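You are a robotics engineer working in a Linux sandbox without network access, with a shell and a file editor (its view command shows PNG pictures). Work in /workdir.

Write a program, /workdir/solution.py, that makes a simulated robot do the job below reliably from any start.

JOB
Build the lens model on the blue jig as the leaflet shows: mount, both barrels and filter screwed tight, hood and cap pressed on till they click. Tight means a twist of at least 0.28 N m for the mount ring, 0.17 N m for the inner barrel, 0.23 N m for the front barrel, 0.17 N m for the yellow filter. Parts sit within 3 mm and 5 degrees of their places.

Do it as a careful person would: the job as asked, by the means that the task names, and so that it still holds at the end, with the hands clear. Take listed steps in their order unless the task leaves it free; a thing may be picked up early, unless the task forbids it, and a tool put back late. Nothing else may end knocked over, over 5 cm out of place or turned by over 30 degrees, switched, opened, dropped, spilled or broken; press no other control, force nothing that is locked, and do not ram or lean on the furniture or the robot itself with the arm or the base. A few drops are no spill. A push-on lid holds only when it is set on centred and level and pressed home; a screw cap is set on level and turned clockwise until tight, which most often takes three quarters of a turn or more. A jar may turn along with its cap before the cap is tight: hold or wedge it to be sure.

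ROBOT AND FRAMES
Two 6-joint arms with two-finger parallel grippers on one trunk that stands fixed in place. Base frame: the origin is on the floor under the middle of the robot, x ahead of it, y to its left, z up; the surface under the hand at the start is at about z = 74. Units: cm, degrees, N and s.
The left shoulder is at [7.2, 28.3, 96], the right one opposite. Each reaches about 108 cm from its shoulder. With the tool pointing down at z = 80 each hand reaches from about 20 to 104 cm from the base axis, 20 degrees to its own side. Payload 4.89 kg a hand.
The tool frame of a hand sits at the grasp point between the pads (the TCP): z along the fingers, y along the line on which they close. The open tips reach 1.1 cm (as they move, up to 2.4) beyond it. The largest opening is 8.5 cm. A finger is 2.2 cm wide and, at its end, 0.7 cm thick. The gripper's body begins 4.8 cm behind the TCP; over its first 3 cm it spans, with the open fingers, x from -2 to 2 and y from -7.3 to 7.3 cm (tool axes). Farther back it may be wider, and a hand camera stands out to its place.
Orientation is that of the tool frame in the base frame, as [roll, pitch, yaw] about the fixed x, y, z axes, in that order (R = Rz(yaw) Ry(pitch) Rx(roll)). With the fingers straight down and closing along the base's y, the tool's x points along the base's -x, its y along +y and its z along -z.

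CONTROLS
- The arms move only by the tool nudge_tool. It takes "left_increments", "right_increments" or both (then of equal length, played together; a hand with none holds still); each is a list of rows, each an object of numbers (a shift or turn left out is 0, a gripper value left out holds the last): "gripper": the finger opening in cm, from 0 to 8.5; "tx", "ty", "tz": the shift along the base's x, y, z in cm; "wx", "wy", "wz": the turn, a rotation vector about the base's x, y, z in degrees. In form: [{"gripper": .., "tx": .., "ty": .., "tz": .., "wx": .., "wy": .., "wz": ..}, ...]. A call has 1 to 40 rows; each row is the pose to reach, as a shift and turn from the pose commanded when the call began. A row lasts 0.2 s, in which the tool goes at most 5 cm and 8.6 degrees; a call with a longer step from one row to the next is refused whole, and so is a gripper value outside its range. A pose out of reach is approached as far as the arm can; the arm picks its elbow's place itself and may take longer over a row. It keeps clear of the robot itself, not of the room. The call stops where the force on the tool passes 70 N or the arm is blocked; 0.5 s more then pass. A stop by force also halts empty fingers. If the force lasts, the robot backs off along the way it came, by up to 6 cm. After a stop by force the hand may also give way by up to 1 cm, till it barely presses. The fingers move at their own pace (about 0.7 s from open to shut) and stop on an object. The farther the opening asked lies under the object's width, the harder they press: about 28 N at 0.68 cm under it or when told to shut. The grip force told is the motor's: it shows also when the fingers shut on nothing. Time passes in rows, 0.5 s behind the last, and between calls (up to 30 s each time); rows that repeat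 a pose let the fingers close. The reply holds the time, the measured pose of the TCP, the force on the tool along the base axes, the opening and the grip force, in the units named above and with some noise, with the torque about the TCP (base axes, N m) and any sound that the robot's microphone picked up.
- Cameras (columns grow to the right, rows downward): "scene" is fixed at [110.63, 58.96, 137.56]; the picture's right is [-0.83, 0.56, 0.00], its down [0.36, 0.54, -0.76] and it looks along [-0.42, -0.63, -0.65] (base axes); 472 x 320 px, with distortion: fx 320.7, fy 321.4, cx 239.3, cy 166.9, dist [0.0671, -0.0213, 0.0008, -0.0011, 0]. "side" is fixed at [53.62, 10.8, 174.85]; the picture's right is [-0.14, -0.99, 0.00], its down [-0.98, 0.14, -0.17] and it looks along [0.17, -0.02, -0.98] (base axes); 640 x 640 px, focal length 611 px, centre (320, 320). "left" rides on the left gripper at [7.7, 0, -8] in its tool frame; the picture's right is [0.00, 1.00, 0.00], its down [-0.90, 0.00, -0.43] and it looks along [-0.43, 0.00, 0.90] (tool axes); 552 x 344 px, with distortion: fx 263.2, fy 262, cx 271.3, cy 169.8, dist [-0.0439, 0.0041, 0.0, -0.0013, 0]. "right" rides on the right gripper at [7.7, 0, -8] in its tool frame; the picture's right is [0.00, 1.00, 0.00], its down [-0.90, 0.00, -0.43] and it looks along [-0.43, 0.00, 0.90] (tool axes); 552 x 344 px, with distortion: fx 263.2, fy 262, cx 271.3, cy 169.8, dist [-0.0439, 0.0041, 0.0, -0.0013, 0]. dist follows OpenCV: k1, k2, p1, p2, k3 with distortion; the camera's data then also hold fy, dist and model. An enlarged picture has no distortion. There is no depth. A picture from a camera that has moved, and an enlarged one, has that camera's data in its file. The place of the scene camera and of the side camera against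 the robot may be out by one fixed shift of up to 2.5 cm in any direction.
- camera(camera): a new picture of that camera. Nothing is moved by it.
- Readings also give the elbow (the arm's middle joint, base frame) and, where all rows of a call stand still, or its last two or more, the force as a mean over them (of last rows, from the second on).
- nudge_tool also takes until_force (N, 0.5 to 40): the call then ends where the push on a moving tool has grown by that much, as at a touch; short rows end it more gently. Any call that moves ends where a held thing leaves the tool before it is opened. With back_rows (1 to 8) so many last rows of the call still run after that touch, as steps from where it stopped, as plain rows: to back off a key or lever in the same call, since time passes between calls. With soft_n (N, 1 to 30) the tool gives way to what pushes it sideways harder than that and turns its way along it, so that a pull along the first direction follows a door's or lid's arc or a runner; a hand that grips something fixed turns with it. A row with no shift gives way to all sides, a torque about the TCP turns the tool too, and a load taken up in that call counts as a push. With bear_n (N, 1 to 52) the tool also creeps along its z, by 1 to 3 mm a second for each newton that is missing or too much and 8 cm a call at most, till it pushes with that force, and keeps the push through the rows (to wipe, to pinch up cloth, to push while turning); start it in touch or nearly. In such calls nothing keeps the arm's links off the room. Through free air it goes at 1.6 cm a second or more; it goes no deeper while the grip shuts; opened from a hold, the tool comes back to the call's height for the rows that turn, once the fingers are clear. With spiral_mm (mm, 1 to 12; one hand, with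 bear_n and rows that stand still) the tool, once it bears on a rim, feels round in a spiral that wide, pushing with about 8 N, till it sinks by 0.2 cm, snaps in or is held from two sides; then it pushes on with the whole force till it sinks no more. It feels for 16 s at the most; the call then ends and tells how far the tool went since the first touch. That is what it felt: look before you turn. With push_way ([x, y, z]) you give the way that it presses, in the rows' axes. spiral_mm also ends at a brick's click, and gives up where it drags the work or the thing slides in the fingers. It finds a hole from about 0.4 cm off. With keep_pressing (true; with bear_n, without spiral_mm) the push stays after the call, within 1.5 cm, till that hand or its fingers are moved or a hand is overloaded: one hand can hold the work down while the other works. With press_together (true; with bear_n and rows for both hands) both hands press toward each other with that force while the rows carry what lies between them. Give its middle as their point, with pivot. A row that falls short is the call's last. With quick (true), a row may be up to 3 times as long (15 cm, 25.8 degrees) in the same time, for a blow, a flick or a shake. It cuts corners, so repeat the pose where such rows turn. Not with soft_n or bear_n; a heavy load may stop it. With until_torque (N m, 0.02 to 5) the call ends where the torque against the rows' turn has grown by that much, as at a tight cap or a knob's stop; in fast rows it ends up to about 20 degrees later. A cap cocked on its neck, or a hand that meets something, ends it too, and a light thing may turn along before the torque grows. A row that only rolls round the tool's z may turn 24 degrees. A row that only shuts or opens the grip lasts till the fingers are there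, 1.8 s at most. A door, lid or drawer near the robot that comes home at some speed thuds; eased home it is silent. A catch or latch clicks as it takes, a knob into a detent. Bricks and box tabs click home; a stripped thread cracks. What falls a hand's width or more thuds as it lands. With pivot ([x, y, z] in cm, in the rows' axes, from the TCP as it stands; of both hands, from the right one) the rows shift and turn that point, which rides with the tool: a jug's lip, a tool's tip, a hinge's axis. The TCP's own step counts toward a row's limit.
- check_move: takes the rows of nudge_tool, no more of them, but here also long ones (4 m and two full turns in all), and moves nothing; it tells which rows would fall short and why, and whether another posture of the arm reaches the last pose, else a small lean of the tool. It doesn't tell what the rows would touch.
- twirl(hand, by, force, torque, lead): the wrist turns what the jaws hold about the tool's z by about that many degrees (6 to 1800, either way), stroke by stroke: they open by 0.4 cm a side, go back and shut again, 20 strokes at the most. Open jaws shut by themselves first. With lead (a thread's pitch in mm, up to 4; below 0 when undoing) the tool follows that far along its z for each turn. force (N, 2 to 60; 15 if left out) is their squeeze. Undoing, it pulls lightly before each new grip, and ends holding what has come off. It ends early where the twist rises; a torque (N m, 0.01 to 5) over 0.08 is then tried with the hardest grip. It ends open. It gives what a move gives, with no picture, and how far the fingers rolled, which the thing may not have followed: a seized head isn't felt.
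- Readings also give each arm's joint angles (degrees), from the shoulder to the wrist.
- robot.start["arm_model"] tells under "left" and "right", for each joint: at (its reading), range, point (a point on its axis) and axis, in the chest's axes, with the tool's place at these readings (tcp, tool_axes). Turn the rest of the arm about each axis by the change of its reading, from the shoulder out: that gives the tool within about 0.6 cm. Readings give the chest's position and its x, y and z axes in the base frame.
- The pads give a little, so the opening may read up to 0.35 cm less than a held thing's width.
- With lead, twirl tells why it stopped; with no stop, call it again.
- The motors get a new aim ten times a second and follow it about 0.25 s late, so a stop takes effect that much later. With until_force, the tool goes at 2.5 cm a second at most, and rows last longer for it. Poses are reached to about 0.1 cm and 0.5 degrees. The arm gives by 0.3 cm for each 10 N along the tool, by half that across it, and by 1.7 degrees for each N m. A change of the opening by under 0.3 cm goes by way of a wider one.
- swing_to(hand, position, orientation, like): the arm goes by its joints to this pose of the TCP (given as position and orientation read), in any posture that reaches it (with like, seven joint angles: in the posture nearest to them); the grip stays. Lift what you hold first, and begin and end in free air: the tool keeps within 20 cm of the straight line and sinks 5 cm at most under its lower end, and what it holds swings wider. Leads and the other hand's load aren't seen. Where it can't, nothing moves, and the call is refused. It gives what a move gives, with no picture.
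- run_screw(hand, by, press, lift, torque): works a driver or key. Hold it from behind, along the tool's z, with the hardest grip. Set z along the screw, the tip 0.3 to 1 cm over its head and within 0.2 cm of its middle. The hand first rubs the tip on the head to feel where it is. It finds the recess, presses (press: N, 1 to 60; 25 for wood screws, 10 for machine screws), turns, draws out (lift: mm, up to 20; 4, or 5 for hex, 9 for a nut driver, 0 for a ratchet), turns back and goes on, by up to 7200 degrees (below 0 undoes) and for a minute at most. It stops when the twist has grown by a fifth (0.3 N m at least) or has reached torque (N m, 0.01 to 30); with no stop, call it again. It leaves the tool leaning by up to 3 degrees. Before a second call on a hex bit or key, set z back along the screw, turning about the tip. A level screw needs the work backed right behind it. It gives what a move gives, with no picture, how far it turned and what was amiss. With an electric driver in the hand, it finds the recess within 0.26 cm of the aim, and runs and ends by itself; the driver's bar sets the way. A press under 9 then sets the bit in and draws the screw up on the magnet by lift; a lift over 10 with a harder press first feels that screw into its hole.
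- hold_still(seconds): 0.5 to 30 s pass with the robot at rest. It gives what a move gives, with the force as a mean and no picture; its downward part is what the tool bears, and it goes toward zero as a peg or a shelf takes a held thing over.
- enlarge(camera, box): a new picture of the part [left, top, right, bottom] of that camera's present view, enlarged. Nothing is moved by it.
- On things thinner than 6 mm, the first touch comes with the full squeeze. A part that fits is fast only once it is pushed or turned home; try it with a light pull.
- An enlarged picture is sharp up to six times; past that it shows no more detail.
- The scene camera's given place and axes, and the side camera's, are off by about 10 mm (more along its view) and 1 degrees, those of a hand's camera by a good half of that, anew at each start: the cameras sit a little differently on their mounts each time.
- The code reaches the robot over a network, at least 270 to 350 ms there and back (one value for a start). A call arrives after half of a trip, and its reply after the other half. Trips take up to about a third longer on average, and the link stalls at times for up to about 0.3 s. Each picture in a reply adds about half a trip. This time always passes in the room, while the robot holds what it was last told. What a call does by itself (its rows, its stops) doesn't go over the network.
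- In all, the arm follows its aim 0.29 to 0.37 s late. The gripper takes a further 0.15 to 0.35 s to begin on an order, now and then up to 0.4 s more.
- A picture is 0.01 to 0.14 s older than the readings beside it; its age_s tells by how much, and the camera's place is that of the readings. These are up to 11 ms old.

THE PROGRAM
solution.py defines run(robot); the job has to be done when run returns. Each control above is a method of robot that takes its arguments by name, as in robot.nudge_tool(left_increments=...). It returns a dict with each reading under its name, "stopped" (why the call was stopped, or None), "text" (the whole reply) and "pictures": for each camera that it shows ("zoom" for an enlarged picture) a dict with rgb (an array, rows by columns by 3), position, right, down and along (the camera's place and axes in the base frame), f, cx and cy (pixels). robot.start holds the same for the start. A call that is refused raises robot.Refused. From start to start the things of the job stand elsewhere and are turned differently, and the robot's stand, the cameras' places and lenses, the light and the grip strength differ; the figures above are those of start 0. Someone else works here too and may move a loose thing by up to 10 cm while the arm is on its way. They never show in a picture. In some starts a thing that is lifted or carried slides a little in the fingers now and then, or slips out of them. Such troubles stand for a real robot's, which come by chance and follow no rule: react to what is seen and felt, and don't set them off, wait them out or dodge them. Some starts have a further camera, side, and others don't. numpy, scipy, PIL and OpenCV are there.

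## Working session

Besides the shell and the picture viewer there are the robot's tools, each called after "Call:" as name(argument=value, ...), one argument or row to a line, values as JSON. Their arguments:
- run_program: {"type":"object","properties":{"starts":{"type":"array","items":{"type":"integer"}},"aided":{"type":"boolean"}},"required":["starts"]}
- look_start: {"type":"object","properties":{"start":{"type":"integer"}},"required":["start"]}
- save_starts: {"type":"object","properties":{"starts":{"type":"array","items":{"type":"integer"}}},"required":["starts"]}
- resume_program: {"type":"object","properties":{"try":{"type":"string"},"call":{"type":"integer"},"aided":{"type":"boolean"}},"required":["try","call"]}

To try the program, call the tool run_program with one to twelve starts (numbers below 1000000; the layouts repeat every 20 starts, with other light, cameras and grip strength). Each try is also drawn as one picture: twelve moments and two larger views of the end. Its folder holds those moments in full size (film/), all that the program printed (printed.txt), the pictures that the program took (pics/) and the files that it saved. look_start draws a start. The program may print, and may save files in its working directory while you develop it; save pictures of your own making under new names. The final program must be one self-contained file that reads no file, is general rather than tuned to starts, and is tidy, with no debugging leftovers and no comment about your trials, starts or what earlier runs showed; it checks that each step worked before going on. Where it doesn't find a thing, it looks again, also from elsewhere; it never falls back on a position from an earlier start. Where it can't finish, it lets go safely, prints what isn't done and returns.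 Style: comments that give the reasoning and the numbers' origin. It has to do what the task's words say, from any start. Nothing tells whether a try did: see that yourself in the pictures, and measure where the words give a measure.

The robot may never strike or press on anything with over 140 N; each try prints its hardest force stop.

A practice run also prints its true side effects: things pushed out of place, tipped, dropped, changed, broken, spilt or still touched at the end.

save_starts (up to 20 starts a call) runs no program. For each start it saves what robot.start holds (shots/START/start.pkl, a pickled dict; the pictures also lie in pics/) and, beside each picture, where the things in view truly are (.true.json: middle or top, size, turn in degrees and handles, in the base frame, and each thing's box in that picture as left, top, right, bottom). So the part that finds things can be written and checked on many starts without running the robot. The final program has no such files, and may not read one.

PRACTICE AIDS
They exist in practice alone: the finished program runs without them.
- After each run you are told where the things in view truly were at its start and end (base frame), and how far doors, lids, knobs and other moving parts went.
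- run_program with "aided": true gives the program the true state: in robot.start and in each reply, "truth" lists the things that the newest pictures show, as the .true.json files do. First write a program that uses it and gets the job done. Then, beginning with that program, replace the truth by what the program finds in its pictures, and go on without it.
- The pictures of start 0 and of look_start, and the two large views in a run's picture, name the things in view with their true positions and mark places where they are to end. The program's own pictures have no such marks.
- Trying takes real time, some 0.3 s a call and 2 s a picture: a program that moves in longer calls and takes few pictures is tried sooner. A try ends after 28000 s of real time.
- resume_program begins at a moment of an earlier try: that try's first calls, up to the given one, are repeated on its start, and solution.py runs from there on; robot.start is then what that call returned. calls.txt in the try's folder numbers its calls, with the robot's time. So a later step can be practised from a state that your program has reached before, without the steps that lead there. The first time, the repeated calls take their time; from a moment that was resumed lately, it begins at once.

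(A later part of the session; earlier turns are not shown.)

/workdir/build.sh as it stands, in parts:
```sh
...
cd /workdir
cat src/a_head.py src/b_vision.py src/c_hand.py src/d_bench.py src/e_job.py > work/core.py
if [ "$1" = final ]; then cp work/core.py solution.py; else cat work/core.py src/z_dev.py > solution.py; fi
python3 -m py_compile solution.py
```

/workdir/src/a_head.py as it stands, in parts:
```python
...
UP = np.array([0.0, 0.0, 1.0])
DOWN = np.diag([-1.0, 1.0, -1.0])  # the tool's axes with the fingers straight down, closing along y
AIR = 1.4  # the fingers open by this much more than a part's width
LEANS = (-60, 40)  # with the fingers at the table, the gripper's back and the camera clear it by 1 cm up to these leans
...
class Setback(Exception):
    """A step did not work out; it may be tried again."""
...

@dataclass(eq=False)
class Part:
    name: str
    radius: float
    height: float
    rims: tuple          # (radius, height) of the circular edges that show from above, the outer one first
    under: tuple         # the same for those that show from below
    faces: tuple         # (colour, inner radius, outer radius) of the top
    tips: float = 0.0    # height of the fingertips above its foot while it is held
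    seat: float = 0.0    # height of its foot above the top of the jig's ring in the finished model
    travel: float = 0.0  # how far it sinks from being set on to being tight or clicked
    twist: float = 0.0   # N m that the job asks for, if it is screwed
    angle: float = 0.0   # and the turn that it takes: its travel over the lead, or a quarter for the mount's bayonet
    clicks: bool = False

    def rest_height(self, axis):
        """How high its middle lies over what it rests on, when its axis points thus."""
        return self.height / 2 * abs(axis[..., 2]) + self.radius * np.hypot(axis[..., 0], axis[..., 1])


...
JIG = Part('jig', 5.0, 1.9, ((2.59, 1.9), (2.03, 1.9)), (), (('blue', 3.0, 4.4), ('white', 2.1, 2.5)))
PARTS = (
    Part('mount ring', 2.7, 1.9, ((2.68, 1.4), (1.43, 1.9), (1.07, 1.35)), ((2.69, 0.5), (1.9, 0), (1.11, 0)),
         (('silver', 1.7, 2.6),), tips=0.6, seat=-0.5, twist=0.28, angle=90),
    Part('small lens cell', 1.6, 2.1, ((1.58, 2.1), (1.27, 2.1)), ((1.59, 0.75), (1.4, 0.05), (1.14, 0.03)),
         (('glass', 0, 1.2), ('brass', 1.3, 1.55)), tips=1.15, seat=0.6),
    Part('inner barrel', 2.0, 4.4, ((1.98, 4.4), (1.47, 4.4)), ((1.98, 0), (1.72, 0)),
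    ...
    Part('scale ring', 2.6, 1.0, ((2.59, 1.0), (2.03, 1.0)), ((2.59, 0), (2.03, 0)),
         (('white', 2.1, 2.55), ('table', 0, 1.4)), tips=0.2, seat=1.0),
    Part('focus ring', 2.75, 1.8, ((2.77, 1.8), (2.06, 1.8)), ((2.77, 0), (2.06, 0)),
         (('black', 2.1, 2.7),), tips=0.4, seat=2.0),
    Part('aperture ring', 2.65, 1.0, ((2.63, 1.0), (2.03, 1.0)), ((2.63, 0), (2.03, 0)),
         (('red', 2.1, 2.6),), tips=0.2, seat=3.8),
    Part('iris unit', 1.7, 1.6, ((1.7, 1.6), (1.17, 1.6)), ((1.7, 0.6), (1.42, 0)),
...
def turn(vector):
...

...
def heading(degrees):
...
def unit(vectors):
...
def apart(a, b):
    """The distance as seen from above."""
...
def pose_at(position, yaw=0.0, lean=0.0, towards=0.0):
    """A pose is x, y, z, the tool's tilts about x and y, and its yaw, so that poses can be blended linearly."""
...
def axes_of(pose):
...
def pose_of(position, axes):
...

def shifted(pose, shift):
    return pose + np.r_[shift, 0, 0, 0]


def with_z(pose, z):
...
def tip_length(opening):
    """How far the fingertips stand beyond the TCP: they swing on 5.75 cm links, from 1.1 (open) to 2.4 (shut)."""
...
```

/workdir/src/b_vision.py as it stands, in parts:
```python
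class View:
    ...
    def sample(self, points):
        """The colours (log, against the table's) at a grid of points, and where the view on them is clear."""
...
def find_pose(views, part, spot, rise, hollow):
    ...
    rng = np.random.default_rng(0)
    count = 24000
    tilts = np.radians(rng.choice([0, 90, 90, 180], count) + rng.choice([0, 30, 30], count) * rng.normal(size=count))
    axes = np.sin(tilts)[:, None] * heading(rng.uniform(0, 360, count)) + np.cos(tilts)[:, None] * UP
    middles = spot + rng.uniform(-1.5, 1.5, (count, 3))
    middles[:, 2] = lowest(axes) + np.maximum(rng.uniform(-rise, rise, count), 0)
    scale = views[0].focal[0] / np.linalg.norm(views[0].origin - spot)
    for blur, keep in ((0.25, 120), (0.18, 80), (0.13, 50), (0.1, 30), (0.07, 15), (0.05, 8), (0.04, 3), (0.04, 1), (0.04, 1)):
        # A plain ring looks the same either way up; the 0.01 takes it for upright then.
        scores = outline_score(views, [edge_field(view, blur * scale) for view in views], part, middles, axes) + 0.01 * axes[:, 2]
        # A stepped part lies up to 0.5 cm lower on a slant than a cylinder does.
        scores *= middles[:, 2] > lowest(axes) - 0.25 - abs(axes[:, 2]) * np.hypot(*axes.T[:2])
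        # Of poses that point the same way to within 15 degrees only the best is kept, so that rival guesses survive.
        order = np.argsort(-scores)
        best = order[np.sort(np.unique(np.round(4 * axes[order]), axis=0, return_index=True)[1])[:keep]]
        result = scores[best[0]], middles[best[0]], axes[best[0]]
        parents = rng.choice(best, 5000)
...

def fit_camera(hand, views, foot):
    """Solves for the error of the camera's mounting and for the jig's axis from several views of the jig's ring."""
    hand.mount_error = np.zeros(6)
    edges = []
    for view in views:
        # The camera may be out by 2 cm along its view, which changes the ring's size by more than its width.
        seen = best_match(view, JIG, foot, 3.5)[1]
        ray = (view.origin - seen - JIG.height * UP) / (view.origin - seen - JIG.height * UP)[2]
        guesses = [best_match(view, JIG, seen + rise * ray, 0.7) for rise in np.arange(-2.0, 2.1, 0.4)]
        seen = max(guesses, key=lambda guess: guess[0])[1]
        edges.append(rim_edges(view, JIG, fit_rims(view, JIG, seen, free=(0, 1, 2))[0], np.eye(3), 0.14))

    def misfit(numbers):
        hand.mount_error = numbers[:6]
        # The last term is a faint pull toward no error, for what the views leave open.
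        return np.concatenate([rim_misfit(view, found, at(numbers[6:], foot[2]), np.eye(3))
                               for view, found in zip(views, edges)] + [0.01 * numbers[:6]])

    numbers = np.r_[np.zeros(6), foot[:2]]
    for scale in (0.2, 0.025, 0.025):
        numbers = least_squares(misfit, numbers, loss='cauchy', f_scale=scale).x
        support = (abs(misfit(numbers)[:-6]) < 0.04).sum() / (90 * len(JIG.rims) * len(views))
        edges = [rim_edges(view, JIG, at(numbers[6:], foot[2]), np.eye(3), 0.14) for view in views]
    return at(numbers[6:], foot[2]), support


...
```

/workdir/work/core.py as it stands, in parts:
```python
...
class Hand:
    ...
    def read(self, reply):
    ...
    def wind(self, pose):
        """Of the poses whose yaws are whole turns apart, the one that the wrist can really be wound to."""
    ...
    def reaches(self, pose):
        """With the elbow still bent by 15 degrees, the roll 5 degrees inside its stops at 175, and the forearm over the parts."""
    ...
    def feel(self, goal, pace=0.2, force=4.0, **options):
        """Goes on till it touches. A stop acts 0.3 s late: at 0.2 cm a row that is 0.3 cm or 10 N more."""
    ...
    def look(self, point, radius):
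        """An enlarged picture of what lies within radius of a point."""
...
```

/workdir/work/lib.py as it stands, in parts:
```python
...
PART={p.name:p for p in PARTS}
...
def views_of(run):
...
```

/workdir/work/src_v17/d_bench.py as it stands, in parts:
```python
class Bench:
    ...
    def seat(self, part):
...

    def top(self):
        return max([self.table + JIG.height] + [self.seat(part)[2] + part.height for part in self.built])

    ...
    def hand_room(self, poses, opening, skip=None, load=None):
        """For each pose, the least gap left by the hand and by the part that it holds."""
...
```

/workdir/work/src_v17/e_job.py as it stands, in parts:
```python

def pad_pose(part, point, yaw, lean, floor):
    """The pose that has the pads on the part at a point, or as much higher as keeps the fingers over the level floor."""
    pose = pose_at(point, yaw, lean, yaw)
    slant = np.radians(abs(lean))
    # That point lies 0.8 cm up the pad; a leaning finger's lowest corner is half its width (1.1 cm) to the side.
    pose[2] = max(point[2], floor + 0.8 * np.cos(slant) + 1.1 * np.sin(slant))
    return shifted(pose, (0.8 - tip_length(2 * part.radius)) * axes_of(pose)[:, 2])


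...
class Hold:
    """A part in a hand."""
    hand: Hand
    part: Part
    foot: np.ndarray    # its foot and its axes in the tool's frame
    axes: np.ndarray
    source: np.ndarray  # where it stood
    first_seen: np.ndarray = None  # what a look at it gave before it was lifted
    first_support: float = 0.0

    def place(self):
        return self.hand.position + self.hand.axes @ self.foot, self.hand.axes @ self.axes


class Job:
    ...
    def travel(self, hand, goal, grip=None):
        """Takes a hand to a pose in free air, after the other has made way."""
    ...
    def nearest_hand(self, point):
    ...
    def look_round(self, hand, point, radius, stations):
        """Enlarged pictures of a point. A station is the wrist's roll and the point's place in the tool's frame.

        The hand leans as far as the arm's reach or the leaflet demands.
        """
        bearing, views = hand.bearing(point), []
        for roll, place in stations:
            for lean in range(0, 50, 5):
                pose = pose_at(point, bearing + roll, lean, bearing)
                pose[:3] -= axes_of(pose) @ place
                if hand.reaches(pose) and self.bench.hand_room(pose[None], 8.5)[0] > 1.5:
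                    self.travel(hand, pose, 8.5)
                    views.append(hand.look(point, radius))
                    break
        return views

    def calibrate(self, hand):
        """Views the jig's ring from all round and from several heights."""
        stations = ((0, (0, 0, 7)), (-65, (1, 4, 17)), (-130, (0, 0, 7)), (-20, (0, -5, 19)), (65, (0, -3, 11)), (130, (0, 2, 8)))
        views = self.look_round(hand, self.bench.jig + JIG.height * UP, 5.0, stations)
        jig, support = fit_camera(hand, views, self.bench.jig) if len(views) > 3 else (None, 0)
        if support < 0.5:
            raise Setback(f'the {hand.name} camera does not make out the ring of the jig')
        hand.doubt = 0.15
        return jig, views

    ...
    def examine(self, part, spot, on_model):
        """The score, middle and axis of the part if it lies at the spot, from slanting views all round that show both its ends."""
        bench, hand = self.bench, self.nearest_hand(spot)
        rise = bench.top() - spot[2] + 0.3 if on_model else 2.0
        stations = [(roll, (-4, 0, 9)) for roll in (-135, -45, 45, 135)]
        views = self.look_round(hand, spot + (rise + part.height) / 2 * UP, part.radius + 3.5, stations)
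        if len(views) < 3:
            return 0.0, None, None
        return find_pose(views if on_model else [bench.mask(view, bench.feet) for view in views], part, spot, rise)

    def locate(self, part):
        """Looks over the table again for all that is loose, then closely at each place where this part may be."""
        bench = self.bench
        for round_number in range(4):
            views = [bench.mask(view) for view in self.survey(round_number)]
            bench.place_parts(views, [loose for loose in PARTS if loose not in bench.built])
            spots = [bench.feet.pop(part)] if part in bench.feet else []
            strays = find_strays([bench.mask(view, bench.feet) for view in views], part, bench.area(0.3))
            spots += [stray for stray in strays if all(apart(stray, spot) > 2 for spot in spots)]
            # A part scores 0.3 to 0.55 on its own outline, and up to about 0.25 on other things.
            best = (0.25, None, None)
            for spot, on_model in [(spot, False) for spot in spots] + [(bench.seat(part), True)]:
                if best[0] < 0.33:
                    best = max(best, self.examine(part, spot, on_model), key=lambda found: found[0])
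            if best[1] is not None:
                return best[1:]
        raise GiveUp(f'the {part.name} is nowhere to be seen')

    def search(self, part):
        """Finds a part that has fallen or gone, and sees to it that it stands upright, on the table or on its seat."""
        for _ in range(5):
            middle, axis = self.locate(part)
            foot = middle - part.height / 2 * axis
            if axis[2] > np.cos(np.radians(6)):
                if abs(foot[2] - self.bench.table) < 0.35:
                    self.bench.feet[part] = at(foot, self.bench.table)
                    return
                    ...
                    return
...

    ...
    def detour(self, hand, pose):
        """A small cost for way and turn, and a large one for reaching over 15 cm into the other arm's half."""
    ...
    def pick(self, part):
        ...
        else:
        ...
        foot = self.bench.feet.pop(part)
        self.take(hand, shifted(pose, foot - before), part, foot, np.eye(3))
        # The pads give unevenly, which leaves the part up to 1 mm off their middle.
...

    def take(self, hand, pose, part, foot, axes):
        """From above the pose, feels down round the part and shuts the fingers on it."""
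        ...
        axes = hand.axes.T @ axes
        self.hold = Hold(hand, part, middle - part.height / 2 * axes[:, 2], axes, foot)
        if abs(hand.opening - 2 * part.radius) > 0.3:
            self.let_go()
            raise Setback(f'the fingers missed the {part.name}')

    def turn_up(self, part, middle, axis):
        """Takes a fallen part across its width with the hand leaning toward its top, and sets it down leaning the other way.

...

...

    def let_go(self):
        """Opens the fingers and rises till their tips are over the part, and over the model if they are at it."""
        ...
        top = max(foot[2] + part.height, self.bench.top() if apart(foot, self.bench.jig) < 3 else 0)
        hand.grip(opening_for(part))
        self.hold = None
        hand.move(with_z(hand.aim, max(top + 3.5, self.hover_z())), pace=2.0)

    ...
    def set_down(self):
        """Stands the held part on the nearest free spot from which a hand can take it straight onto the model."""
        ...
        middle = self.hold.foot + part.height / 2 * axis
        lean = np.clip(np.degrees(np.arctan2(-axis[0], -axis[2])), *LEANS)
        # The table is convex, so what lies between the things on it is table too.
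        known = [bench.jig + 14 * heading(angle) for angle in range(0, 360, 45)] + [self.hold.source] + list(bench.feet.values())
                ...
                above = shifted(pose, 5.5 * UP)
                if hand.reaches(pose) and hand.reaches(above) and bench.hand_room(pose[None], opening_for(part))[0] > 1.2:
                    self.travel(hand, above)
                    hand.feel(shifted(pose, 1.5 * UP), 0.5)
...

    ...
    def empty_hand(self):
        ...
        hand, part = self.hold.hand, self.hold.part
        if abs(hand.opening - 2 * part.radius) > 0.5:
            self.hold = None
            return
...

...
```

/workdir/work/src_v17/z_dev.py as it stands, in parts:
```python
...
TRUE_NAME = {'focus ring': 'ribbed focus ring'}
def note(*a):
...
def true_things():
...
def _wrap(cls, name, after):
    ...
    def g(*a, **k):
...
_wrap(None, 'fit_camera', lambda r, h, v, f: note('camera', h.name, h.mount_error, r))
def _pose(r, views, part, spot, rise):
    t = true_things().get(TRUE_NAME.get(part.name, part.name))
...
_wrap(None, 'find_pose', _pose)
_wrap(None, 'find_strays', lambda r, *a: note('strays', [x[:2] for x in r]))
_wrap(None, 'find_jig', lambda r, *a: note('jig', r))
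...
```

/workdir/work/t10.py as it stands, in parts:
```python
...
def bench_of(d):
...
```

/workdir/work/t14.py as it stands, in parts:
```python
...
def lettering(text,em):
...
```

View /workdir/work/m.png

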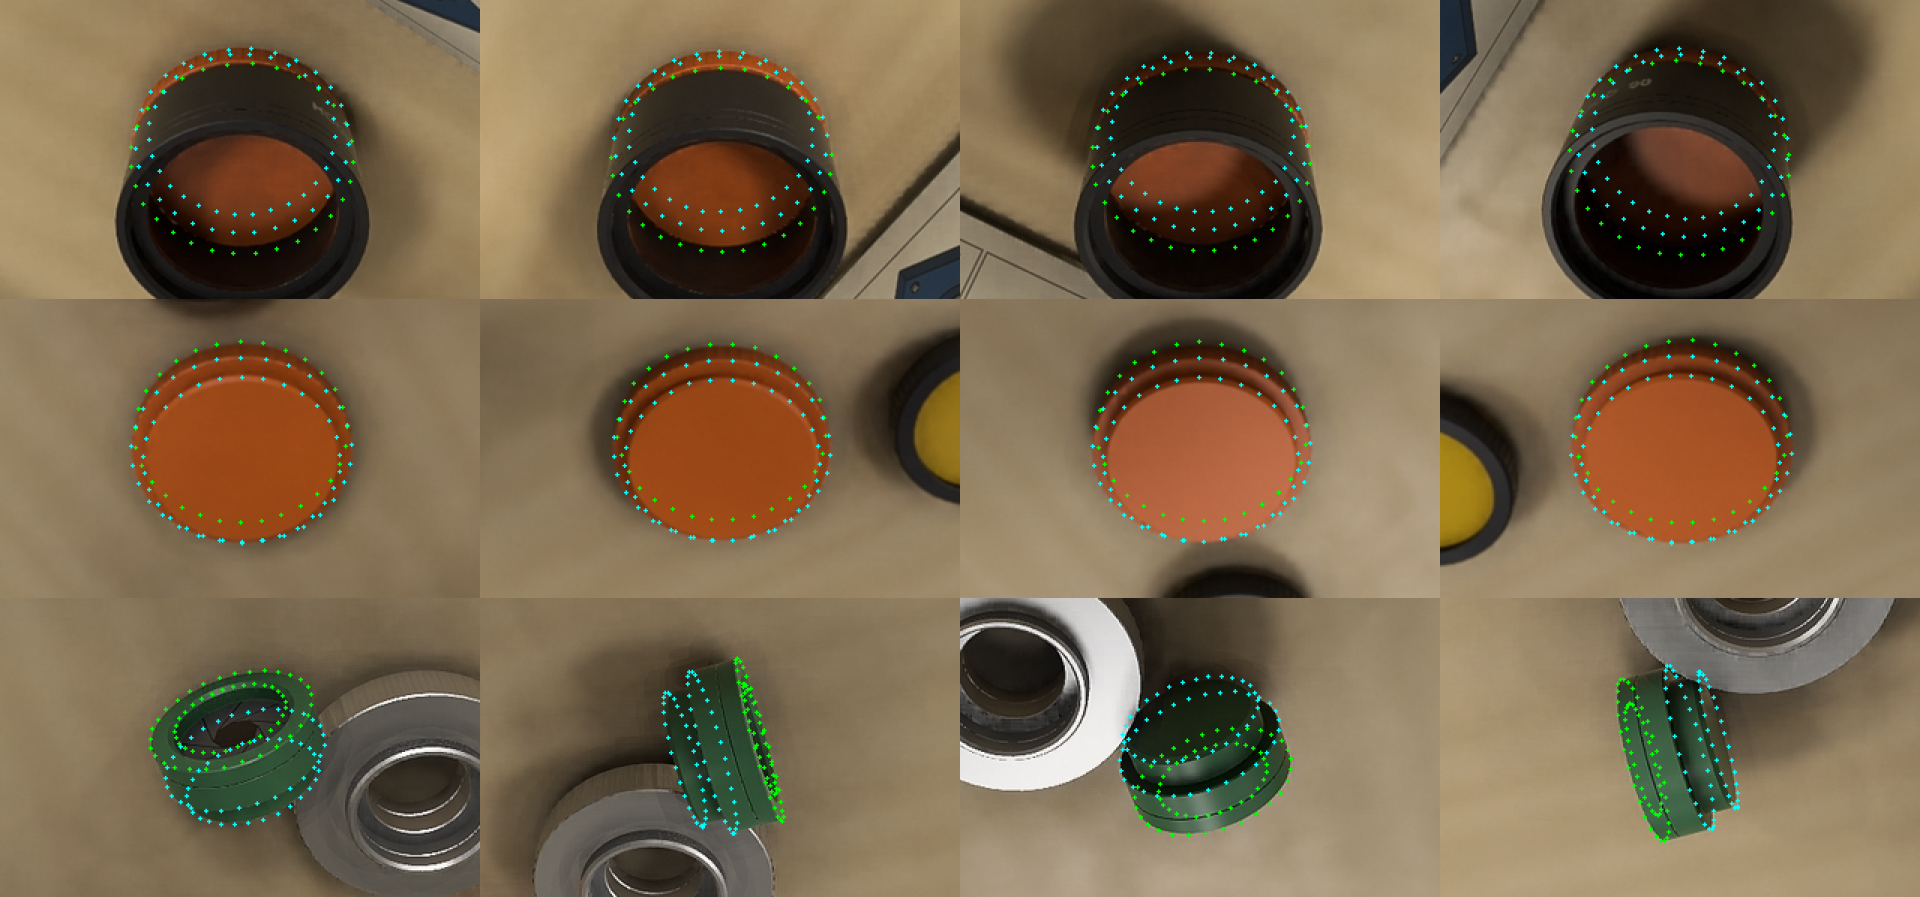

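```bash
cd /workdir && python3 - <<'E'
p='src/a_head.py'; s=open(p).read()
s=s.replace('''    clicks: bool = False
''','''    clicks: bool = False
    label: tuple = ()    # the print on a ring's side: its text, type size and height, and 1 for light ink or -1 for dark
''')
s=s.replace("('table', 0, 1.4)), tips=0.2, seat=1.0),","('table', 0, 1.4)), tips=0.2, seat=1.0,\n         label=('16  11  8  4  |  4  8  11  16', 0.373, 0.5, -1)),")
s=s.replace("(('black', 2.1, 2.7),), tips=0.4, seat=2.0),","(('black', 2.1, 2.7),), tips=0.4, seat=2.0, label=('1   1.5   2   3   5   10 m', 0.493, 0.3, 1)),")
s=s.replace("(('red', 2.1, 2.6),), tips=0.2, seat=3.8),","(('red', 2.1, 2.6),), tips=0.2, seat=3.8, label=('2.8   4   5.6   8   11   16', 0.49, 0.5, 1)),")
s=s.replace('''def shifted(pose, shift):''','''def axes_along(axis):
    """Axes with z along the given one and y level."""
    return turn(np.degrees(np.arctan2(axis[1], axis[0])) * UP) @ turn([0, np.degrees(np.arccos(axis[2])), 0])


def lean_for(direction):
    """The lean at which the hand has a direction that is given in its own frame pointing up."""
    return np.degrees(np.arctan2(-direction[0], -direction[2]))


def shifted(pose, shift):''')
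open(p,'w').write(s)

p='src/b_vision.py'; s=open(p).read()
s=s.replace('''def fit_camera(hand''','''def lettering(text, size):
    """The text as a picture of mean 0, at size pixels to the em, with the letter widths and heights of a bold sans type."""
    em = 4 * size
    widths = em * np.array([0.278 if letter in ' .|' else 0.889 if letter == 'm' else 0.556 for letter in text])
    image = np.zeros((int(1.2 * em), int(widths.sum() + em)), np.uint8)
    font = cv2.FONT_HERSHEY_SIMPLEX, 0.62 * em / 21
    for letter, x in zip(text, em / 2 + widths.cumsum() - widths / 2):
        cv2.putText(image, letter, (int(x - cv2.getTextSize(letter, *font, 0)[0][0] / 2), int(0.91 * em)), *font, 255, int(0.12 * em))
    image = cv2.GaussianBlur(cv2.resize(np.float32(image), None, fx=0.25, fy=0.25, interpolation=cv2.INTER_AREA), (0, 0), 1)
    return image - image.mean(1, keepdims=True)


def label_score(views, part, middle, axis):
    """How well (0 to 1) the ring's side shows its print, if its top is toward the axis."""
    text, size, height, sign = part.label
    step, radius = 0.02, part.rims[0][0]
    letters = sign * lettering(text, size / step)
    spokes = heading(np.degrees(np.arange(0, 2 * np.pi, step / radius))) @ axes_along(axis).T
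    heights = height - part.height / 2 + step * ((len(letters) + 9) / 2 - np.arange(len(letters) + 10))
    total, energy = 0.0, 1e-9
    for view in views:
        colours, clear = view.sample(middle + radius * spokes + heights[:, None, None] * axis)
        facing = np.maximum((spokes * unit(view.origin - middle - radius * spokes)).sum(-1) - 0.25, 0)
        ink = np.float32((colours[..., 1] - gaussian_filter1d(colours[..., 1], 10, mode='wrap')) * clear * facing)
        # The views may disagree by two steps on where the print is.
        total += maximum_filter(cv2.matchTemplate(np.c_[ink, ink[:, :letters.shape[1] - 1]], letters, cv2.TM_CCORR), 5, mode='wrap')
        energy += (ink ** 2).sum()
    return total.max() / np.sqrt(energy * (letters ** 2).sum())


def fit_camera(hand''')
s=s.replace("# A plain ring looks the same either way up; the 0.01 takes it for upright then.","# A plain ring has the same outline either way up; the 0.01 takes it for upright then.")
open(p,'w').write(s)

p='src/d_bench.py'; s=open(p).read()
s=s.replace('''    def top(self):
        return max([self.table + JIG.height] + [self.seat(part)[2] + part.height for part in self.built])''','''    def top(self, radius=0.0):
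        """The level to which the model reaches so far, counting only parts of more than that radius."""
        return max([self.table + JIG.height] + [self.seat(part)[2] + part.height for part in self.built if part.radius > radius])''')
open(p,'w').write(s)

p='src/e_job.py'; s=open(p).read()
old=s[s.index("def pad_pose("):s.index("@dataclass\nclass Hold")]
new='''def pad_pose(pose, width, floor):
    """The pose that grips a width at the given pose's point, or as much higher as keeps the fingers over the level floor."""
    axes = axes_of(pose)
    # That point lies 0.8 cm up the pads, which are 2.2 cm wide and 0.7 cm thick.
    drop = abs(axes[2]) @ [1.1, (width + AIR) / 2 + 0.7, 0.8]
    return shifted(with_z(pose, max(pose[2], floor + drop)), (0.8 - tip_length(width)) * axes[:, 2])


def grasp_pose(part, foot, yaw, lean=0.0):
    """The pose that holds a part standing at foot."""
    return pad_pose(pose_at(foot, yaw, lean, yaw), 2 * part.radius, foot[2] + part.tips)


def opening_for(part):
    return 2 * part.radius + AIR


'''
s=s.replace(old,new)
s=s.replace('''    part: Part
    foot: np.ndarray    # its foot''','''    part: Part
    width: float
    foot: np.ndarray    # its foot''')

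old=s[s.index("        The hand leans as far as the arm's reach or the leaflet demands."):s.index("    def calibrate(")]
new='''        The hand leans, or backs off along the camera's sight, as far as the arm's reach and the things about demand.
        """
        bearing, views = hand.bearing(point), []
        shifts = sorted(product(range(0, 50, 5), (0, 3, 6, 10)), key=lambda shift: shift[0] + 5 * shift[1])
        for roll, place in stations:
            for lean, back in shifts:
                pose = pose_at(point, bearing + roll, lean, bearing)
                pose[:3] -= axes_of(pose) @ (place + back * unit(place - CAMERA))
                if hand.reaches(pose) and self.bench.hand_room(pose[None], 8.5)[0] > 1.5:
                    with suppress(Setback):
                        self.travel(hand, pose, 8.5)
                        views.append(hand.look(point, radius))
                    break
        return views

'''
s=s.replace(old,new)
s=s.replace("        rise = bench.top() - spot[2] + 0.3 if on_model else 2.0\n","        rise = bench.top() - spot[2] + part.radius / 2 if on_model else 2.0\n")
s=s.replace("for view in views], part, spot, rise)\n","for view in views], part, spot, rise, on_model)\n")
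s=s.replace('''            best = (0.25, None, None)''','''            best = (0.27, None, None)''')
s=s.replace("and up to about 0.25 on other things.","and up to 0.25 on other things.")
s=s.replace("                if best[0] < 0.33:","                if best[0] < 0.3:")
s=s.replace('''    def search(self, part):''','''    def read_label(self, part, middle, axis):
        """A ring's axis, turned round if its print shows that it is the other way up. Only close, flat views can tell."""
        stations = [(roll, (-7, 0, 5)) for roll in range(-150, 151, 75)]
        views = self.look_round(self.nearest_hand(middle), middle, part.radius + 0.6, stations)
        upright, reverse = (label_score(views, part, middle, way) for way in (axis, -axis)) if views else (0, 0)
        # The print scores 0.4 to 0.75, a bare side under 0.2.
        return -axis if reverse > max(upright + 0.01, 0.3) else axis

    def search(self, part):''')
s=s.replace('''            middle, axis = self.locate(part)
            foot''','''            middle, axis = self.locate(part)
            if part.label:
                axis = self.read_label(part, middle, axis)
            foot''')
s=s.replace("self.take(hand, shifted(pose, foot - before), part, foot, np.eye(3))","self.take(hand, shifted(pose, foot - before), 2 * part.radius, part, foot, np.eye(3))")
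s=s.replace("def take(self, hand, pose, part, foot, axes):","def take(self, hand, pose, width, part, foot, axes):")
s=s.replace("Hold(hand, part, middle - ","Hold(hand, part, width, middle - ")
s=s.replace("        if abs(hand.opening - 2 * part.radius) > 0.3:\n            self.let_go()","        if abs(hand.opening - width) > 0.3:\n            self.let_go()")
old=s[s.index("    def turn_up("):s.index("    def let_go(")]
new='''    def choose_rescue(self, part, middle, axis):
        """The hand, pose and width to take a fallen part with, so that it can be set down as nearly upright as may be.

        A grip across it does best with the hand leaning toward its top. One on its two ends only gets it out of a corner.
        """
        bench, options = self.bench, []
        floor = middle[2] - part.rest_height(axis) + (part.tips if axis[2] > 0.7 else 0.25)
        if apart(middle, bench.jig) < 3:
            # The fingers stay over all of the model that they could catch along with the part.
            floor = max(floor, bench.top(part.radius - 0.4) + 0.15)
        grips = [(turn([0, lean, 0]), 2 * part.radius, 0.0) for lean in range(-180, 180, 10)]
        grips += [(turn([side, 0, 0]), part.height, part.radius - 1.2) for side in (-90, 90)]
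        for spin, (grip, width, back) in product(range(0, 360, 10), grips):
            axes = axes_along(axis) @ turn(spin * UP) @ grip @ DOWN
            # One finger may be lower than the other by up to 25 degrees, which gains reach.
            if abs(axes[2, 1]) > 0.43 or not LEANS[0] - 1 < lean_for(axes[2]) < LEANS[1] + 1:
                continue
            wanted = lean_for(axis @ axes)
            tilt_left = 100 if back else abs(wanted - np.clip(wanted, *LEANS))
            point = middle - back * axes[:, 2]
            for hand in self.hands:
                pose = hand.wind(pad_pose(pose_of(point, axes), width, floor))
                if hand.reaches(pose) and hand.reaches(shifted(pose, 7 * UP)):
                    room = bench.hand_room(pose[None], width + AIR)[0]
                    raised = (pose[:3] + (tip_length(width) - 0.8) * axes[:, 2] - point)[2]
                    cost = 6 * max(0, 1.2 - room) ** 2 + tilt_left / 10 + 3 * raised + 6 * abs(axes[2, 1]) + axes[2, 2]
                    options.append((cost + self.detour(hand, pose), hand, pose, width))
        if not options:
            raise Setback(f'the {part.name} has fallen out of reach')
        return min(options, key=lambda option: option[0])[1:]

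    def turn_up(self, part, middle, axis):
        """Takes up a fallen part and sets it down turned by up to 100 degrees; one that is upside down takes two goes."""
        hand, pose, width = self.choose_rescue(part, middle, axis)
        self.travel(hand, shifted(pose, 7 * UP), width + AIR)
        self.take(hand, pose, width, part, middle - part.height / 2 * axis, axes_along(axis))
        if hand.feel(shifted(pose, 7 * UP), 0.5, 12.0):
            raise Setback(f'the {part.name} does not come along')
        self.set_down()

'''
s=s.replace(old,new)
s=s.replace('''        hand.grip(opening_for(part))
        self.hold = None''','''        hand.grip(self.hold.width + AIR)
        self.hold = None''')
s=s.replace("        lean = np.clip(np.degrees(np.arctan2(-axis[0], -axis[2])), *LEANS)\n","        lean = np.clip(lean_for(axis), *LEANS) if abs(axis[1]) < 0.5 else 0\n")
s=s.replace("bench.hand_room(pose[None], opening_for(part))[0] > 1.2:\n                    self.travel(hand, above)","bench.hand_room(pose[None], self.hold.width + AIR)[0] > 1.2:\n                    self.travel(hand, above)")
s=s.replace("        if abs(hand.opening - 2 * part.radius) > 0.5:\n            self.hold = None","        if abs(hand.opening - self.hold.width) > 0.5:\n            self.hold = None")
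open(p,'w').write(s)

p='src/a_head.py'; s=open(p).read()
s=s.replace("AIR = 1.4","CAMERA = np.array([7.7, 0.0, -8.0])  # in the tool's frame, as told\nAIR = 1.4")
open(p,'w').write(s)
p='src/z_dev.py'; s=open(p).read()
s=s.replace("def _pose(r, views, part, spot, rise):","def _pose(r, views, part, spot, rise, hollow):")
s=s.replace("_wrap(None, 'find_strays'","_wrap(None, 'label_score', lambda r, v, p, m, a: note('LABEL', p.name, len(v), f'{r:.3f}', a, true_things().get(TRUE_NAME.get(p.name, p.name), {}).get('tilt')))\n_wrap(Job, 'choose_rescue', lambda r, j, p, m, a: note('RESCUE', r[0].name, r[1], r[2], 'lean', round(lean_for(axes_of(r[1])[2])), 'wanted', round(lean_for(a @ axes_of(r[1]))), 'room', j.bench.hand_room(r[1][None], r[2] + AIR)))\n_wrap(None, 'find_strays'")
open(p,'w').write(s)
E
./build.sh final
cat > work/t9.py <<'E'
__name__='x'
exec(open('/workdir/work/t10.py').read())
V=views_of('018_start40'); g=V[128:132]; part=PART['front barrel']
b=bench_of(g[0].d)
class R: start=pickle.load(open('/workdir/shots/0/start.pkl','rb'))
j=Job(R); j.bench=b
def show(part,m,a):
    t0=time.time()
    try: h,p,w=j.choose_rescue(part,np.array(m,float),unit(np.array(a,float)))
    except Setback as e: print(part.name,m,a,e); return
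    A=axes_of(p); print(part.name,m,a,h.name,p,w,'lean',round(lean_for(A[2])),'roll',round(np.degrees(np.arcsin(A[2,1]))),'wanted',round(lean_for(np.array(a)@A)),b.hand_room(p[None],w+AIR),f'{time.time()-t0:.1f}s')
show(part,[96.98,-6.64,76.55],[0.67,-0.74,0.01])
show(part,[96.98,-6.64,76.55],[-0.67,0.74,0.01])
show(part,[98,-6.64,76.55],[0,1,0.0])
show(part,[98,-6.64,76.55],[1,0,0.0])
show(part,[70,-16.64,76.55],[0,1,0.0])
show(part,[70,-16.64,75.75],[0,0,-1])
show(part,[70,-16.64,75.75],[0,0.05,1])
show(part,[84.5,5,76.5],[0,1,0])
show(PARTS[1],[70,-16.64,75.6],[1,0,0])
show(PARTS[1],[98,-16.64,75.6],[0,1,0])
show(PARTS[3],[70,-16.64,74.5],[0,0,-1])
show(PARTS[3],[70,-16.64,76.6],[0,1,0])
b.built=list(PARTS[:11])
show(PARTS[11],[78.3,4.8,88.3],[0.866,0,0.5])
show(PARTS[11],[78.3,4.8,87.9],[0.31,0,0.95])
E
python3 work/t9.py
```

```text
front barrel [96.98, -6.64, 76.55] [0.67, -0.74, 0.01] right [ 96.65  -6.92  77.75  13.02 -15.2  132.26] 5.0 lean -1 roll -20 wanted -90 [1.26] 0.1s
front barrel [96.98, -6.64, 76.55] [-0.67, 0.74, 0.01] right [ 96.42  -6.3   77.65 -15.85 -26.56 -50.57] 5.0 lean 29 roll 10 wanted -60 [1.07] 0.1s
front barrel [98, -6.64, 76.55] [0, 1, 0.0] right [ 97.04  -6.64  79.17  -0.   -20.    -0.  ] 3.5 lean 20 roll 0 wanted -71 [2.7] 0.1s
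front barrel [98, -6.64, 76.55] [1, 0, 0.0] right [ 97.56  -6.64  77.75  -0.   -20.   180.  ] 5.0 lean -20 roll 0 wanted -110 [1.73] 0.2s
front barrel [70, -16.64, 76.55] [0, 1, 0.0] right [ 70.   -16.    77.66 -30.     0.   -90.  ] 5.0 lean 30 roll 0 wanted -60 [5.84] 0.3s
front barrel [70, -16.64, 75.75] [0, 0, -1] right [ 69.18 -16.64  76.73   0.   -40.    -0.  ] 5.0 lean 40 roll 0 wanted -140 [4.5] 0.8s
front barrel [70, -16.64, 75.75] [0, 0.05, 1] right [ 70.   -16.58  77.81  -2.86   0.    90.  ] 5.0 lean -3 roll 0 wanted 0 [9.26] 0.7s
front barrel [84.5, 5, 76.5] [0, 1, 0] left [84.5   5.   79.29 -0.   -0.    0.  ] 3.5 lean 0 roll 0 wanted 0 [1.81] 0.2s
small lens cell [70, -16.64, 75.6] [1, 0, 0] right [ 71.17 -16.64  76.59   0.    50.     0.  ] 3.2 lean -50 roll 0 wanted 40 [9.25] 0.2s
small lens cell [98, -16.64, 75.6] [0, 1, 0] right [ 97.51 -16.12  77.68 -20.4  -19.17 -93.56] 3.2 lean 20 roll 20 wanted -70 [1.04] 0.2s
scale ring [70, -16.64, 74.5] [0, 0, -1] right [ 69.2  -16.64  76.52   0.   -40.     0.  ] 5.2 lean 40 roll 0 wanted -140 [4.41] 0.5s
scale ring [70, -16.64, 76.6] [0, 1, 0] right [ 70.   -16.02  77.68 -30.     0.   -90.  ] 5.2 lean 30 roll 0 wanted -60 [5.87] 0.2s
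hood cap [78.3, 4.8, 88.3] [0.866, 0, 0.5] left [  78.3     4.8    89.49   -0.     -0.   -180.  ] 5.7 lean 0 roll 0 wanted -60 [0.79] 0.1s
hood cap [78.3, 4.8, 87.9] [0.31, 0, 0.95] left [78.46  4.8  89.63  0.    8.07  0.  ] 5.7 lean -8 roll 0 wanted 10 [0.89] 0.4s
```

```bash
cd /workdir && cat build.sh && wc -l src/*.py && cat src/a_head.py
```

```text
#!/bin/bash
cd /workdir
cat src/a_head.py src/b_vision.py src/c_hand.py src/d_bench.py src/e_job.py > work/core.py
if [ "$1" = final ]; then cp work/core.py solution.py; else cat work/core.py src/z_dev.py > solution.py; fi
python3 -m py_compile solution.py
  169 src/a_head.py
  331 src/b_vision.py
  127 src/c_hand.py
  107 src/d_bench.py
  541 src/e_job.py
   94 src/z_dev.py
 1369 total
"""Builds the lens model on the blue jig. Units are cm, degrees and N, places are in the base frame."""
from contextlib import suppress
from dataclasses import dataclass
from itertools import product

import cv2
import numpy as np
from scipy.ndimage import gaussian_filter1d, maximum_filter
from scipy.optimize import least_squares, linear_sum_assignment
from scipy.spatial.transform import Rotation

TABLE = 74.0  # as told; it is felt anew once the jig is found
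UP = np.array([0.0, 0.0, 1.0])
DOWN = np.diag([-1.0, 1.0, -1.0])  # the tool's axes with the fingers straight down, closing along y
CAMERA = np.array([7.7, 0.0, -8.0])  # in the tool's frame, as told
AIR = 1.4  # the fingers open by this much more than a part's width
LEANS = (-60, 40)  # with the fingers at the table, the gripper's back and the camera clear it by 1 cm up to these leans

# Colours as (log green, log red/green, log blue/green) against the table's colour in the same camera,
# which takes out exposure and colour cast. The values are medians over the parts' top faces.
COLOURS = dict(table=(-0.1, 0, 0), black=(-1.25, -0.08, 0.2), silver=(-0.1, -0.1, 0.2), white=(0.35, -0.1, 0.19),
               red=(-0.9, 0.8, 0.1), orange=(-0.38, 0.54, -0.55), yellow=(-0.05, 0.1, -1.15),
               green=(-0.35, -0.48, -0.05), brass=(-0.35, 0.12, -0.45), glass=(-1.25, -0.36, 0.3),
               blue=(-0.4, -0.6, 0.65))


class Setback(Exception):
    """A step did not work out; it may be tried again."""


class GiveUp(Exception):
    """The job cannot be finished."""


@dataclass(eq=False)
class Part:
    name: str
    radius: float
    height: float
    rims: tuple          # (radius, height) of the circular edges that show from above, the outer one first
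    under: tuple         # the same for those that show from below
    faces: tuple         # (colour, inner radius, outer radius) of the top
    tips: float = 0.0    # height of the fingertips above its foot while it is held
    seat: float = 0.0    # height of its foot above the top of the jig's ring in the finished model
    travel: float = 0.0  # how far it sinks from being set on to being tight or clicked
    twist: float = 0.0   # N m that the job asks for, if it is screwed
    angle: float = 0.0   # and the turn that it takes: its travel over the lead, or a quarter for the mount's bayonet
    clicks: bool = False
    label: tuple = ()    # the print on a ring's side: its text, type size and height, and 1 for light ink or -1 for dark

    def rest_height(self, axis):
        """How high its middle lies over what it rests on, when its axis points thus."""
        return self.height / 2 * abs(axis[..., 2]) + self.radius * np.hypot(axis[..., 0], axis[..., 1])


LEAFLET_WIDTH, LEAFLET_DEPTH, LEAFLET_HEIGHT = 42.0, 19.3, 26.5
LEAFLET_SLOPE = 0.58  # it leans back by 30 degrees
LEAD = 0.75  # mm a turn: the barrels sink by 2.3 mm in three turns
JIG = Part('jig', 5.0, 1.9, ((2.59, 1.9), (2.03, 1.9)), (), (('blue', 3.0, 4.4), ('white', 2.1, 2.5)))
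PARTS = (
    Part('mount ring', 2.7, 1.9, ((2.68, 1.4), (1.43, 1.9), (1.07, 1.35)), ((2.69, 0.5), (1.9, 0), (1.11, 0)),
         (('silver', 1.7, 2.6),), tips=0.6, seat=-0.5, twist=0.28, angle=90),
    Part('small lens cell', 1.6, 2.1, ((1.58, 2.1), (1.27, 2.1)), ((1.59, 0.75), (1.4, 0.05), (1.14, 0.03)),
         (('glass', 0, 1.2), ('brass', 1.3, 1.55)), tips=1.15, seat=0.6),
    Part('inner barrel', 2.0, 4.4, ((1.98, 4.4), (1.47, 4.4)), ((1.98, 0), (1.72, 0)),
         (('black', 1.0, 1.95),), tips=2.6, seat=1.0, travel=0.25, twist=0.17, angle=1070),
    Part('scale ring', 2.6, 1.0, ((2.59, 1.0), (2.03, 1.0)), ((2.59, 0), (2.03, 0)),
         (('white', 2.1, 2.55), ('table', 0, 1.4)), tips=0.2, seat=1.0,
         label=('16  11  8  4  |  4  8  11  16', 0.373, 0.5, -1)),
    Part('focus ring', 2.75, 1.8, ((2.77, 1.8), (2.06, 1.8)), ((2.77, 0), (2.06, 0)),
         (('black', 2.1, 2.7),), tips=0.4, seat=2.0, label=('1   1.5   2   3   5   10 m', 0.493, 0.3, 1)),
    Part('aperture ring', 2.65, 1.0, ((2.63, 1.0), (2.03, 1.0)), ((2.63, 0), (2.03, 0)),
         (('red', 2.1, 2.6),), tips=0.2, seat=3.8, label=('2.8   4   5.6   8   11   16', 0.49, 0.5, 1)),
    Part('iris unit', 1.7, 1.6, ((1.7, 1.6), (1.17, 1.6)), ((1.7, 0.6), (1.42, 0)),
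         (('green', 1.2, 1.65),), tips=0.75, seat=4.8),
    Part('large lens cell', 1.9, 1.6, ((1.88, 1.6), (1.6, 1.6)), ((1.88, 0.4), (1.19, 0.03), (0.95, 0)),
         (('glass', 0, 1.5), ('brass', 1.63, 1.85)), tips=0.65, seat=6.0),
    Part('front barrel', 2.5, 3.5, ((2.48, 3.5), (2.26, 3.5), (1.64, 3.1)), ((2.49, 0), (2.06, 0.05)),
         (('silver', 1.75, 2.45),), tips=1.8, seat=4.8, travel=0.25, twist=0.23, angle=1150),
    Part('yellow filter', 2.5, 1.2, ((2.49, 1.2), (1.91, 1.15)), ((2.49, 0.3), (2.0, 0), (1.91, 0.48)),
         (('yellow', 0, 1.8), ('black', 2.0, 2.45)), tips=0.5, seat=8.0, travel=0.2, twist=0.17, angle=700),
    Part('lens hood', 2.85, 2.8, ((2.84, 2.8), (2.56, 2.8)), ((2.83, 0), (2.6, 0.05), (2.22, 0.5)),
         (('black', 2.55, 2.8),), tips=1.2, seat=8.7, travel=0.2, clicks=True),
    Part('hood cap', 2.85, 1.3, ((2.83, 1.3),), ((2.83, 0.4), (2.5, 0)),
         (('orange', 0, 2.7),), tips=0.6, seat=11.1, travel=0.15, clicks=True),
)


def turn(vector):
    return Rotation.from_rotvec(vector, degrees=True).as_matrix()


def turn_of(matrix):
    return Rotation.from_matrix(matrix).as_rotvec(degrees=True)


def heading(degrees):
    angle = np.radians(degrees)
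    return np.stack([np.cos(angle), np.sin(angle), 0 * angle], -1)


def unit(vectors):
    return vectors / np.linalg.norm(vectors, axis=-1, keepdims=True)


def at(point, z):
    return np.array([point[0], point[1], z], float)


def apart(a, b):
    """The distance as seen from above."""
    return np.linalg.norm(a[..., :2] - b[..., :2], axis=-1)


def wrap(degrees):
    return (degrees + 180) % 360 - 180


def pose_at(position, yaw=0.0, lean=0.0, towards=0.0):
    """A pose is x, y, z, the tool's tilts about x and y, and its yaw, so that poses can be blended linearly."""
    return np.r_[position, lean * heading(towards - 90)[:2], yaw]


def axes_of(pose):
    return turn(pose[..., 3:] * [1, 1, 0]) @ turn(pose[..., 3:] * UP) @ DOWN


def pose_of(position, axes):
    tilt = np.cross(axes[:, 2], UP)
    tilt = np.degrees(tilt) / np.sinc(np.arcsin(np.linalg.norm(tilt)) / np.pi)
    return np.r_[position, tilt[:2], turn_of(turn(-tilt) @ axes @ DOWN)[2]]


def axes_along(axis):
    """Axes with z along the given one and y level."""
    return turn(np.degrees(np.arctan2(axis[1], axis[0])) * UP) @ turn([0, np.degrees(np.arccos(axis[2])), 0])


def lean_for(direction):
    """The lean at which the hand has a direction that is given in its own frame pointing up."""
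    return np.degrees(np.arctan2(-direction[0], -direction[2]))


def shifted(pose, shift):
    return pose + np.r_[shift, 0, 0, 0]


def with_z(pose, z):
    return shifted(pose, (z - pose[2]) * UP)


def leg(start, end, pace):
    """Poses from start to end, at most pace cm and 7 degrees apart; in a leaning hand those come to 8.4 of a row's 8.6."""
    count = int(np.ceil(max(np.linalg.norm((end - start)[:3]) / pace, np.linalg.norm((end - start)[3:]) / 7, 0.1)))
    return start + np.arange(1, count + 1)[:, None] / count * (end - start)


def tip_length(opening):
    """How far the fingertips stand beyond the TCP: they swing on 5.75 cm links, from 1.1 (open) to 2.4 (shut)."""
    return np.sqrt(5.75 ** 2 - (opening / 2 - 0.55) ** 2) - 3.33


def hand_shape(opening):
    """Balls (x, y, z, radius in the tool's frame) that cover the fingers, body, camera and wrist."""
    tip, side = tip_length(opening), opening / 2
    finger = [(-0.6, side + 0.35, tip - 0.6, 0.65), (0.6, side + 0.35, tip - 0.6, 0.65), (0, side + 0.4, tip - 1.9, 1.2),
              (0, side + 0.7, tip - 3.6, 1.7), (0, side / 2 + 3.0, -4.0, 2.2), (0, side / 4 + 4.0, -6.5, 2.3)]
    body = [(0, 0, -6.8, 2.6), (0, 0, -10, 4.2), (-4.5, 0, -10, 2.4), (8.3, 0, -9, 2.3), (0, 0, -15, 4.5), (0, 0, -23, 7.0)]
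    return np.array(finger + [(x, -y, z, r) for x, y, z, r in finger] + body)
```

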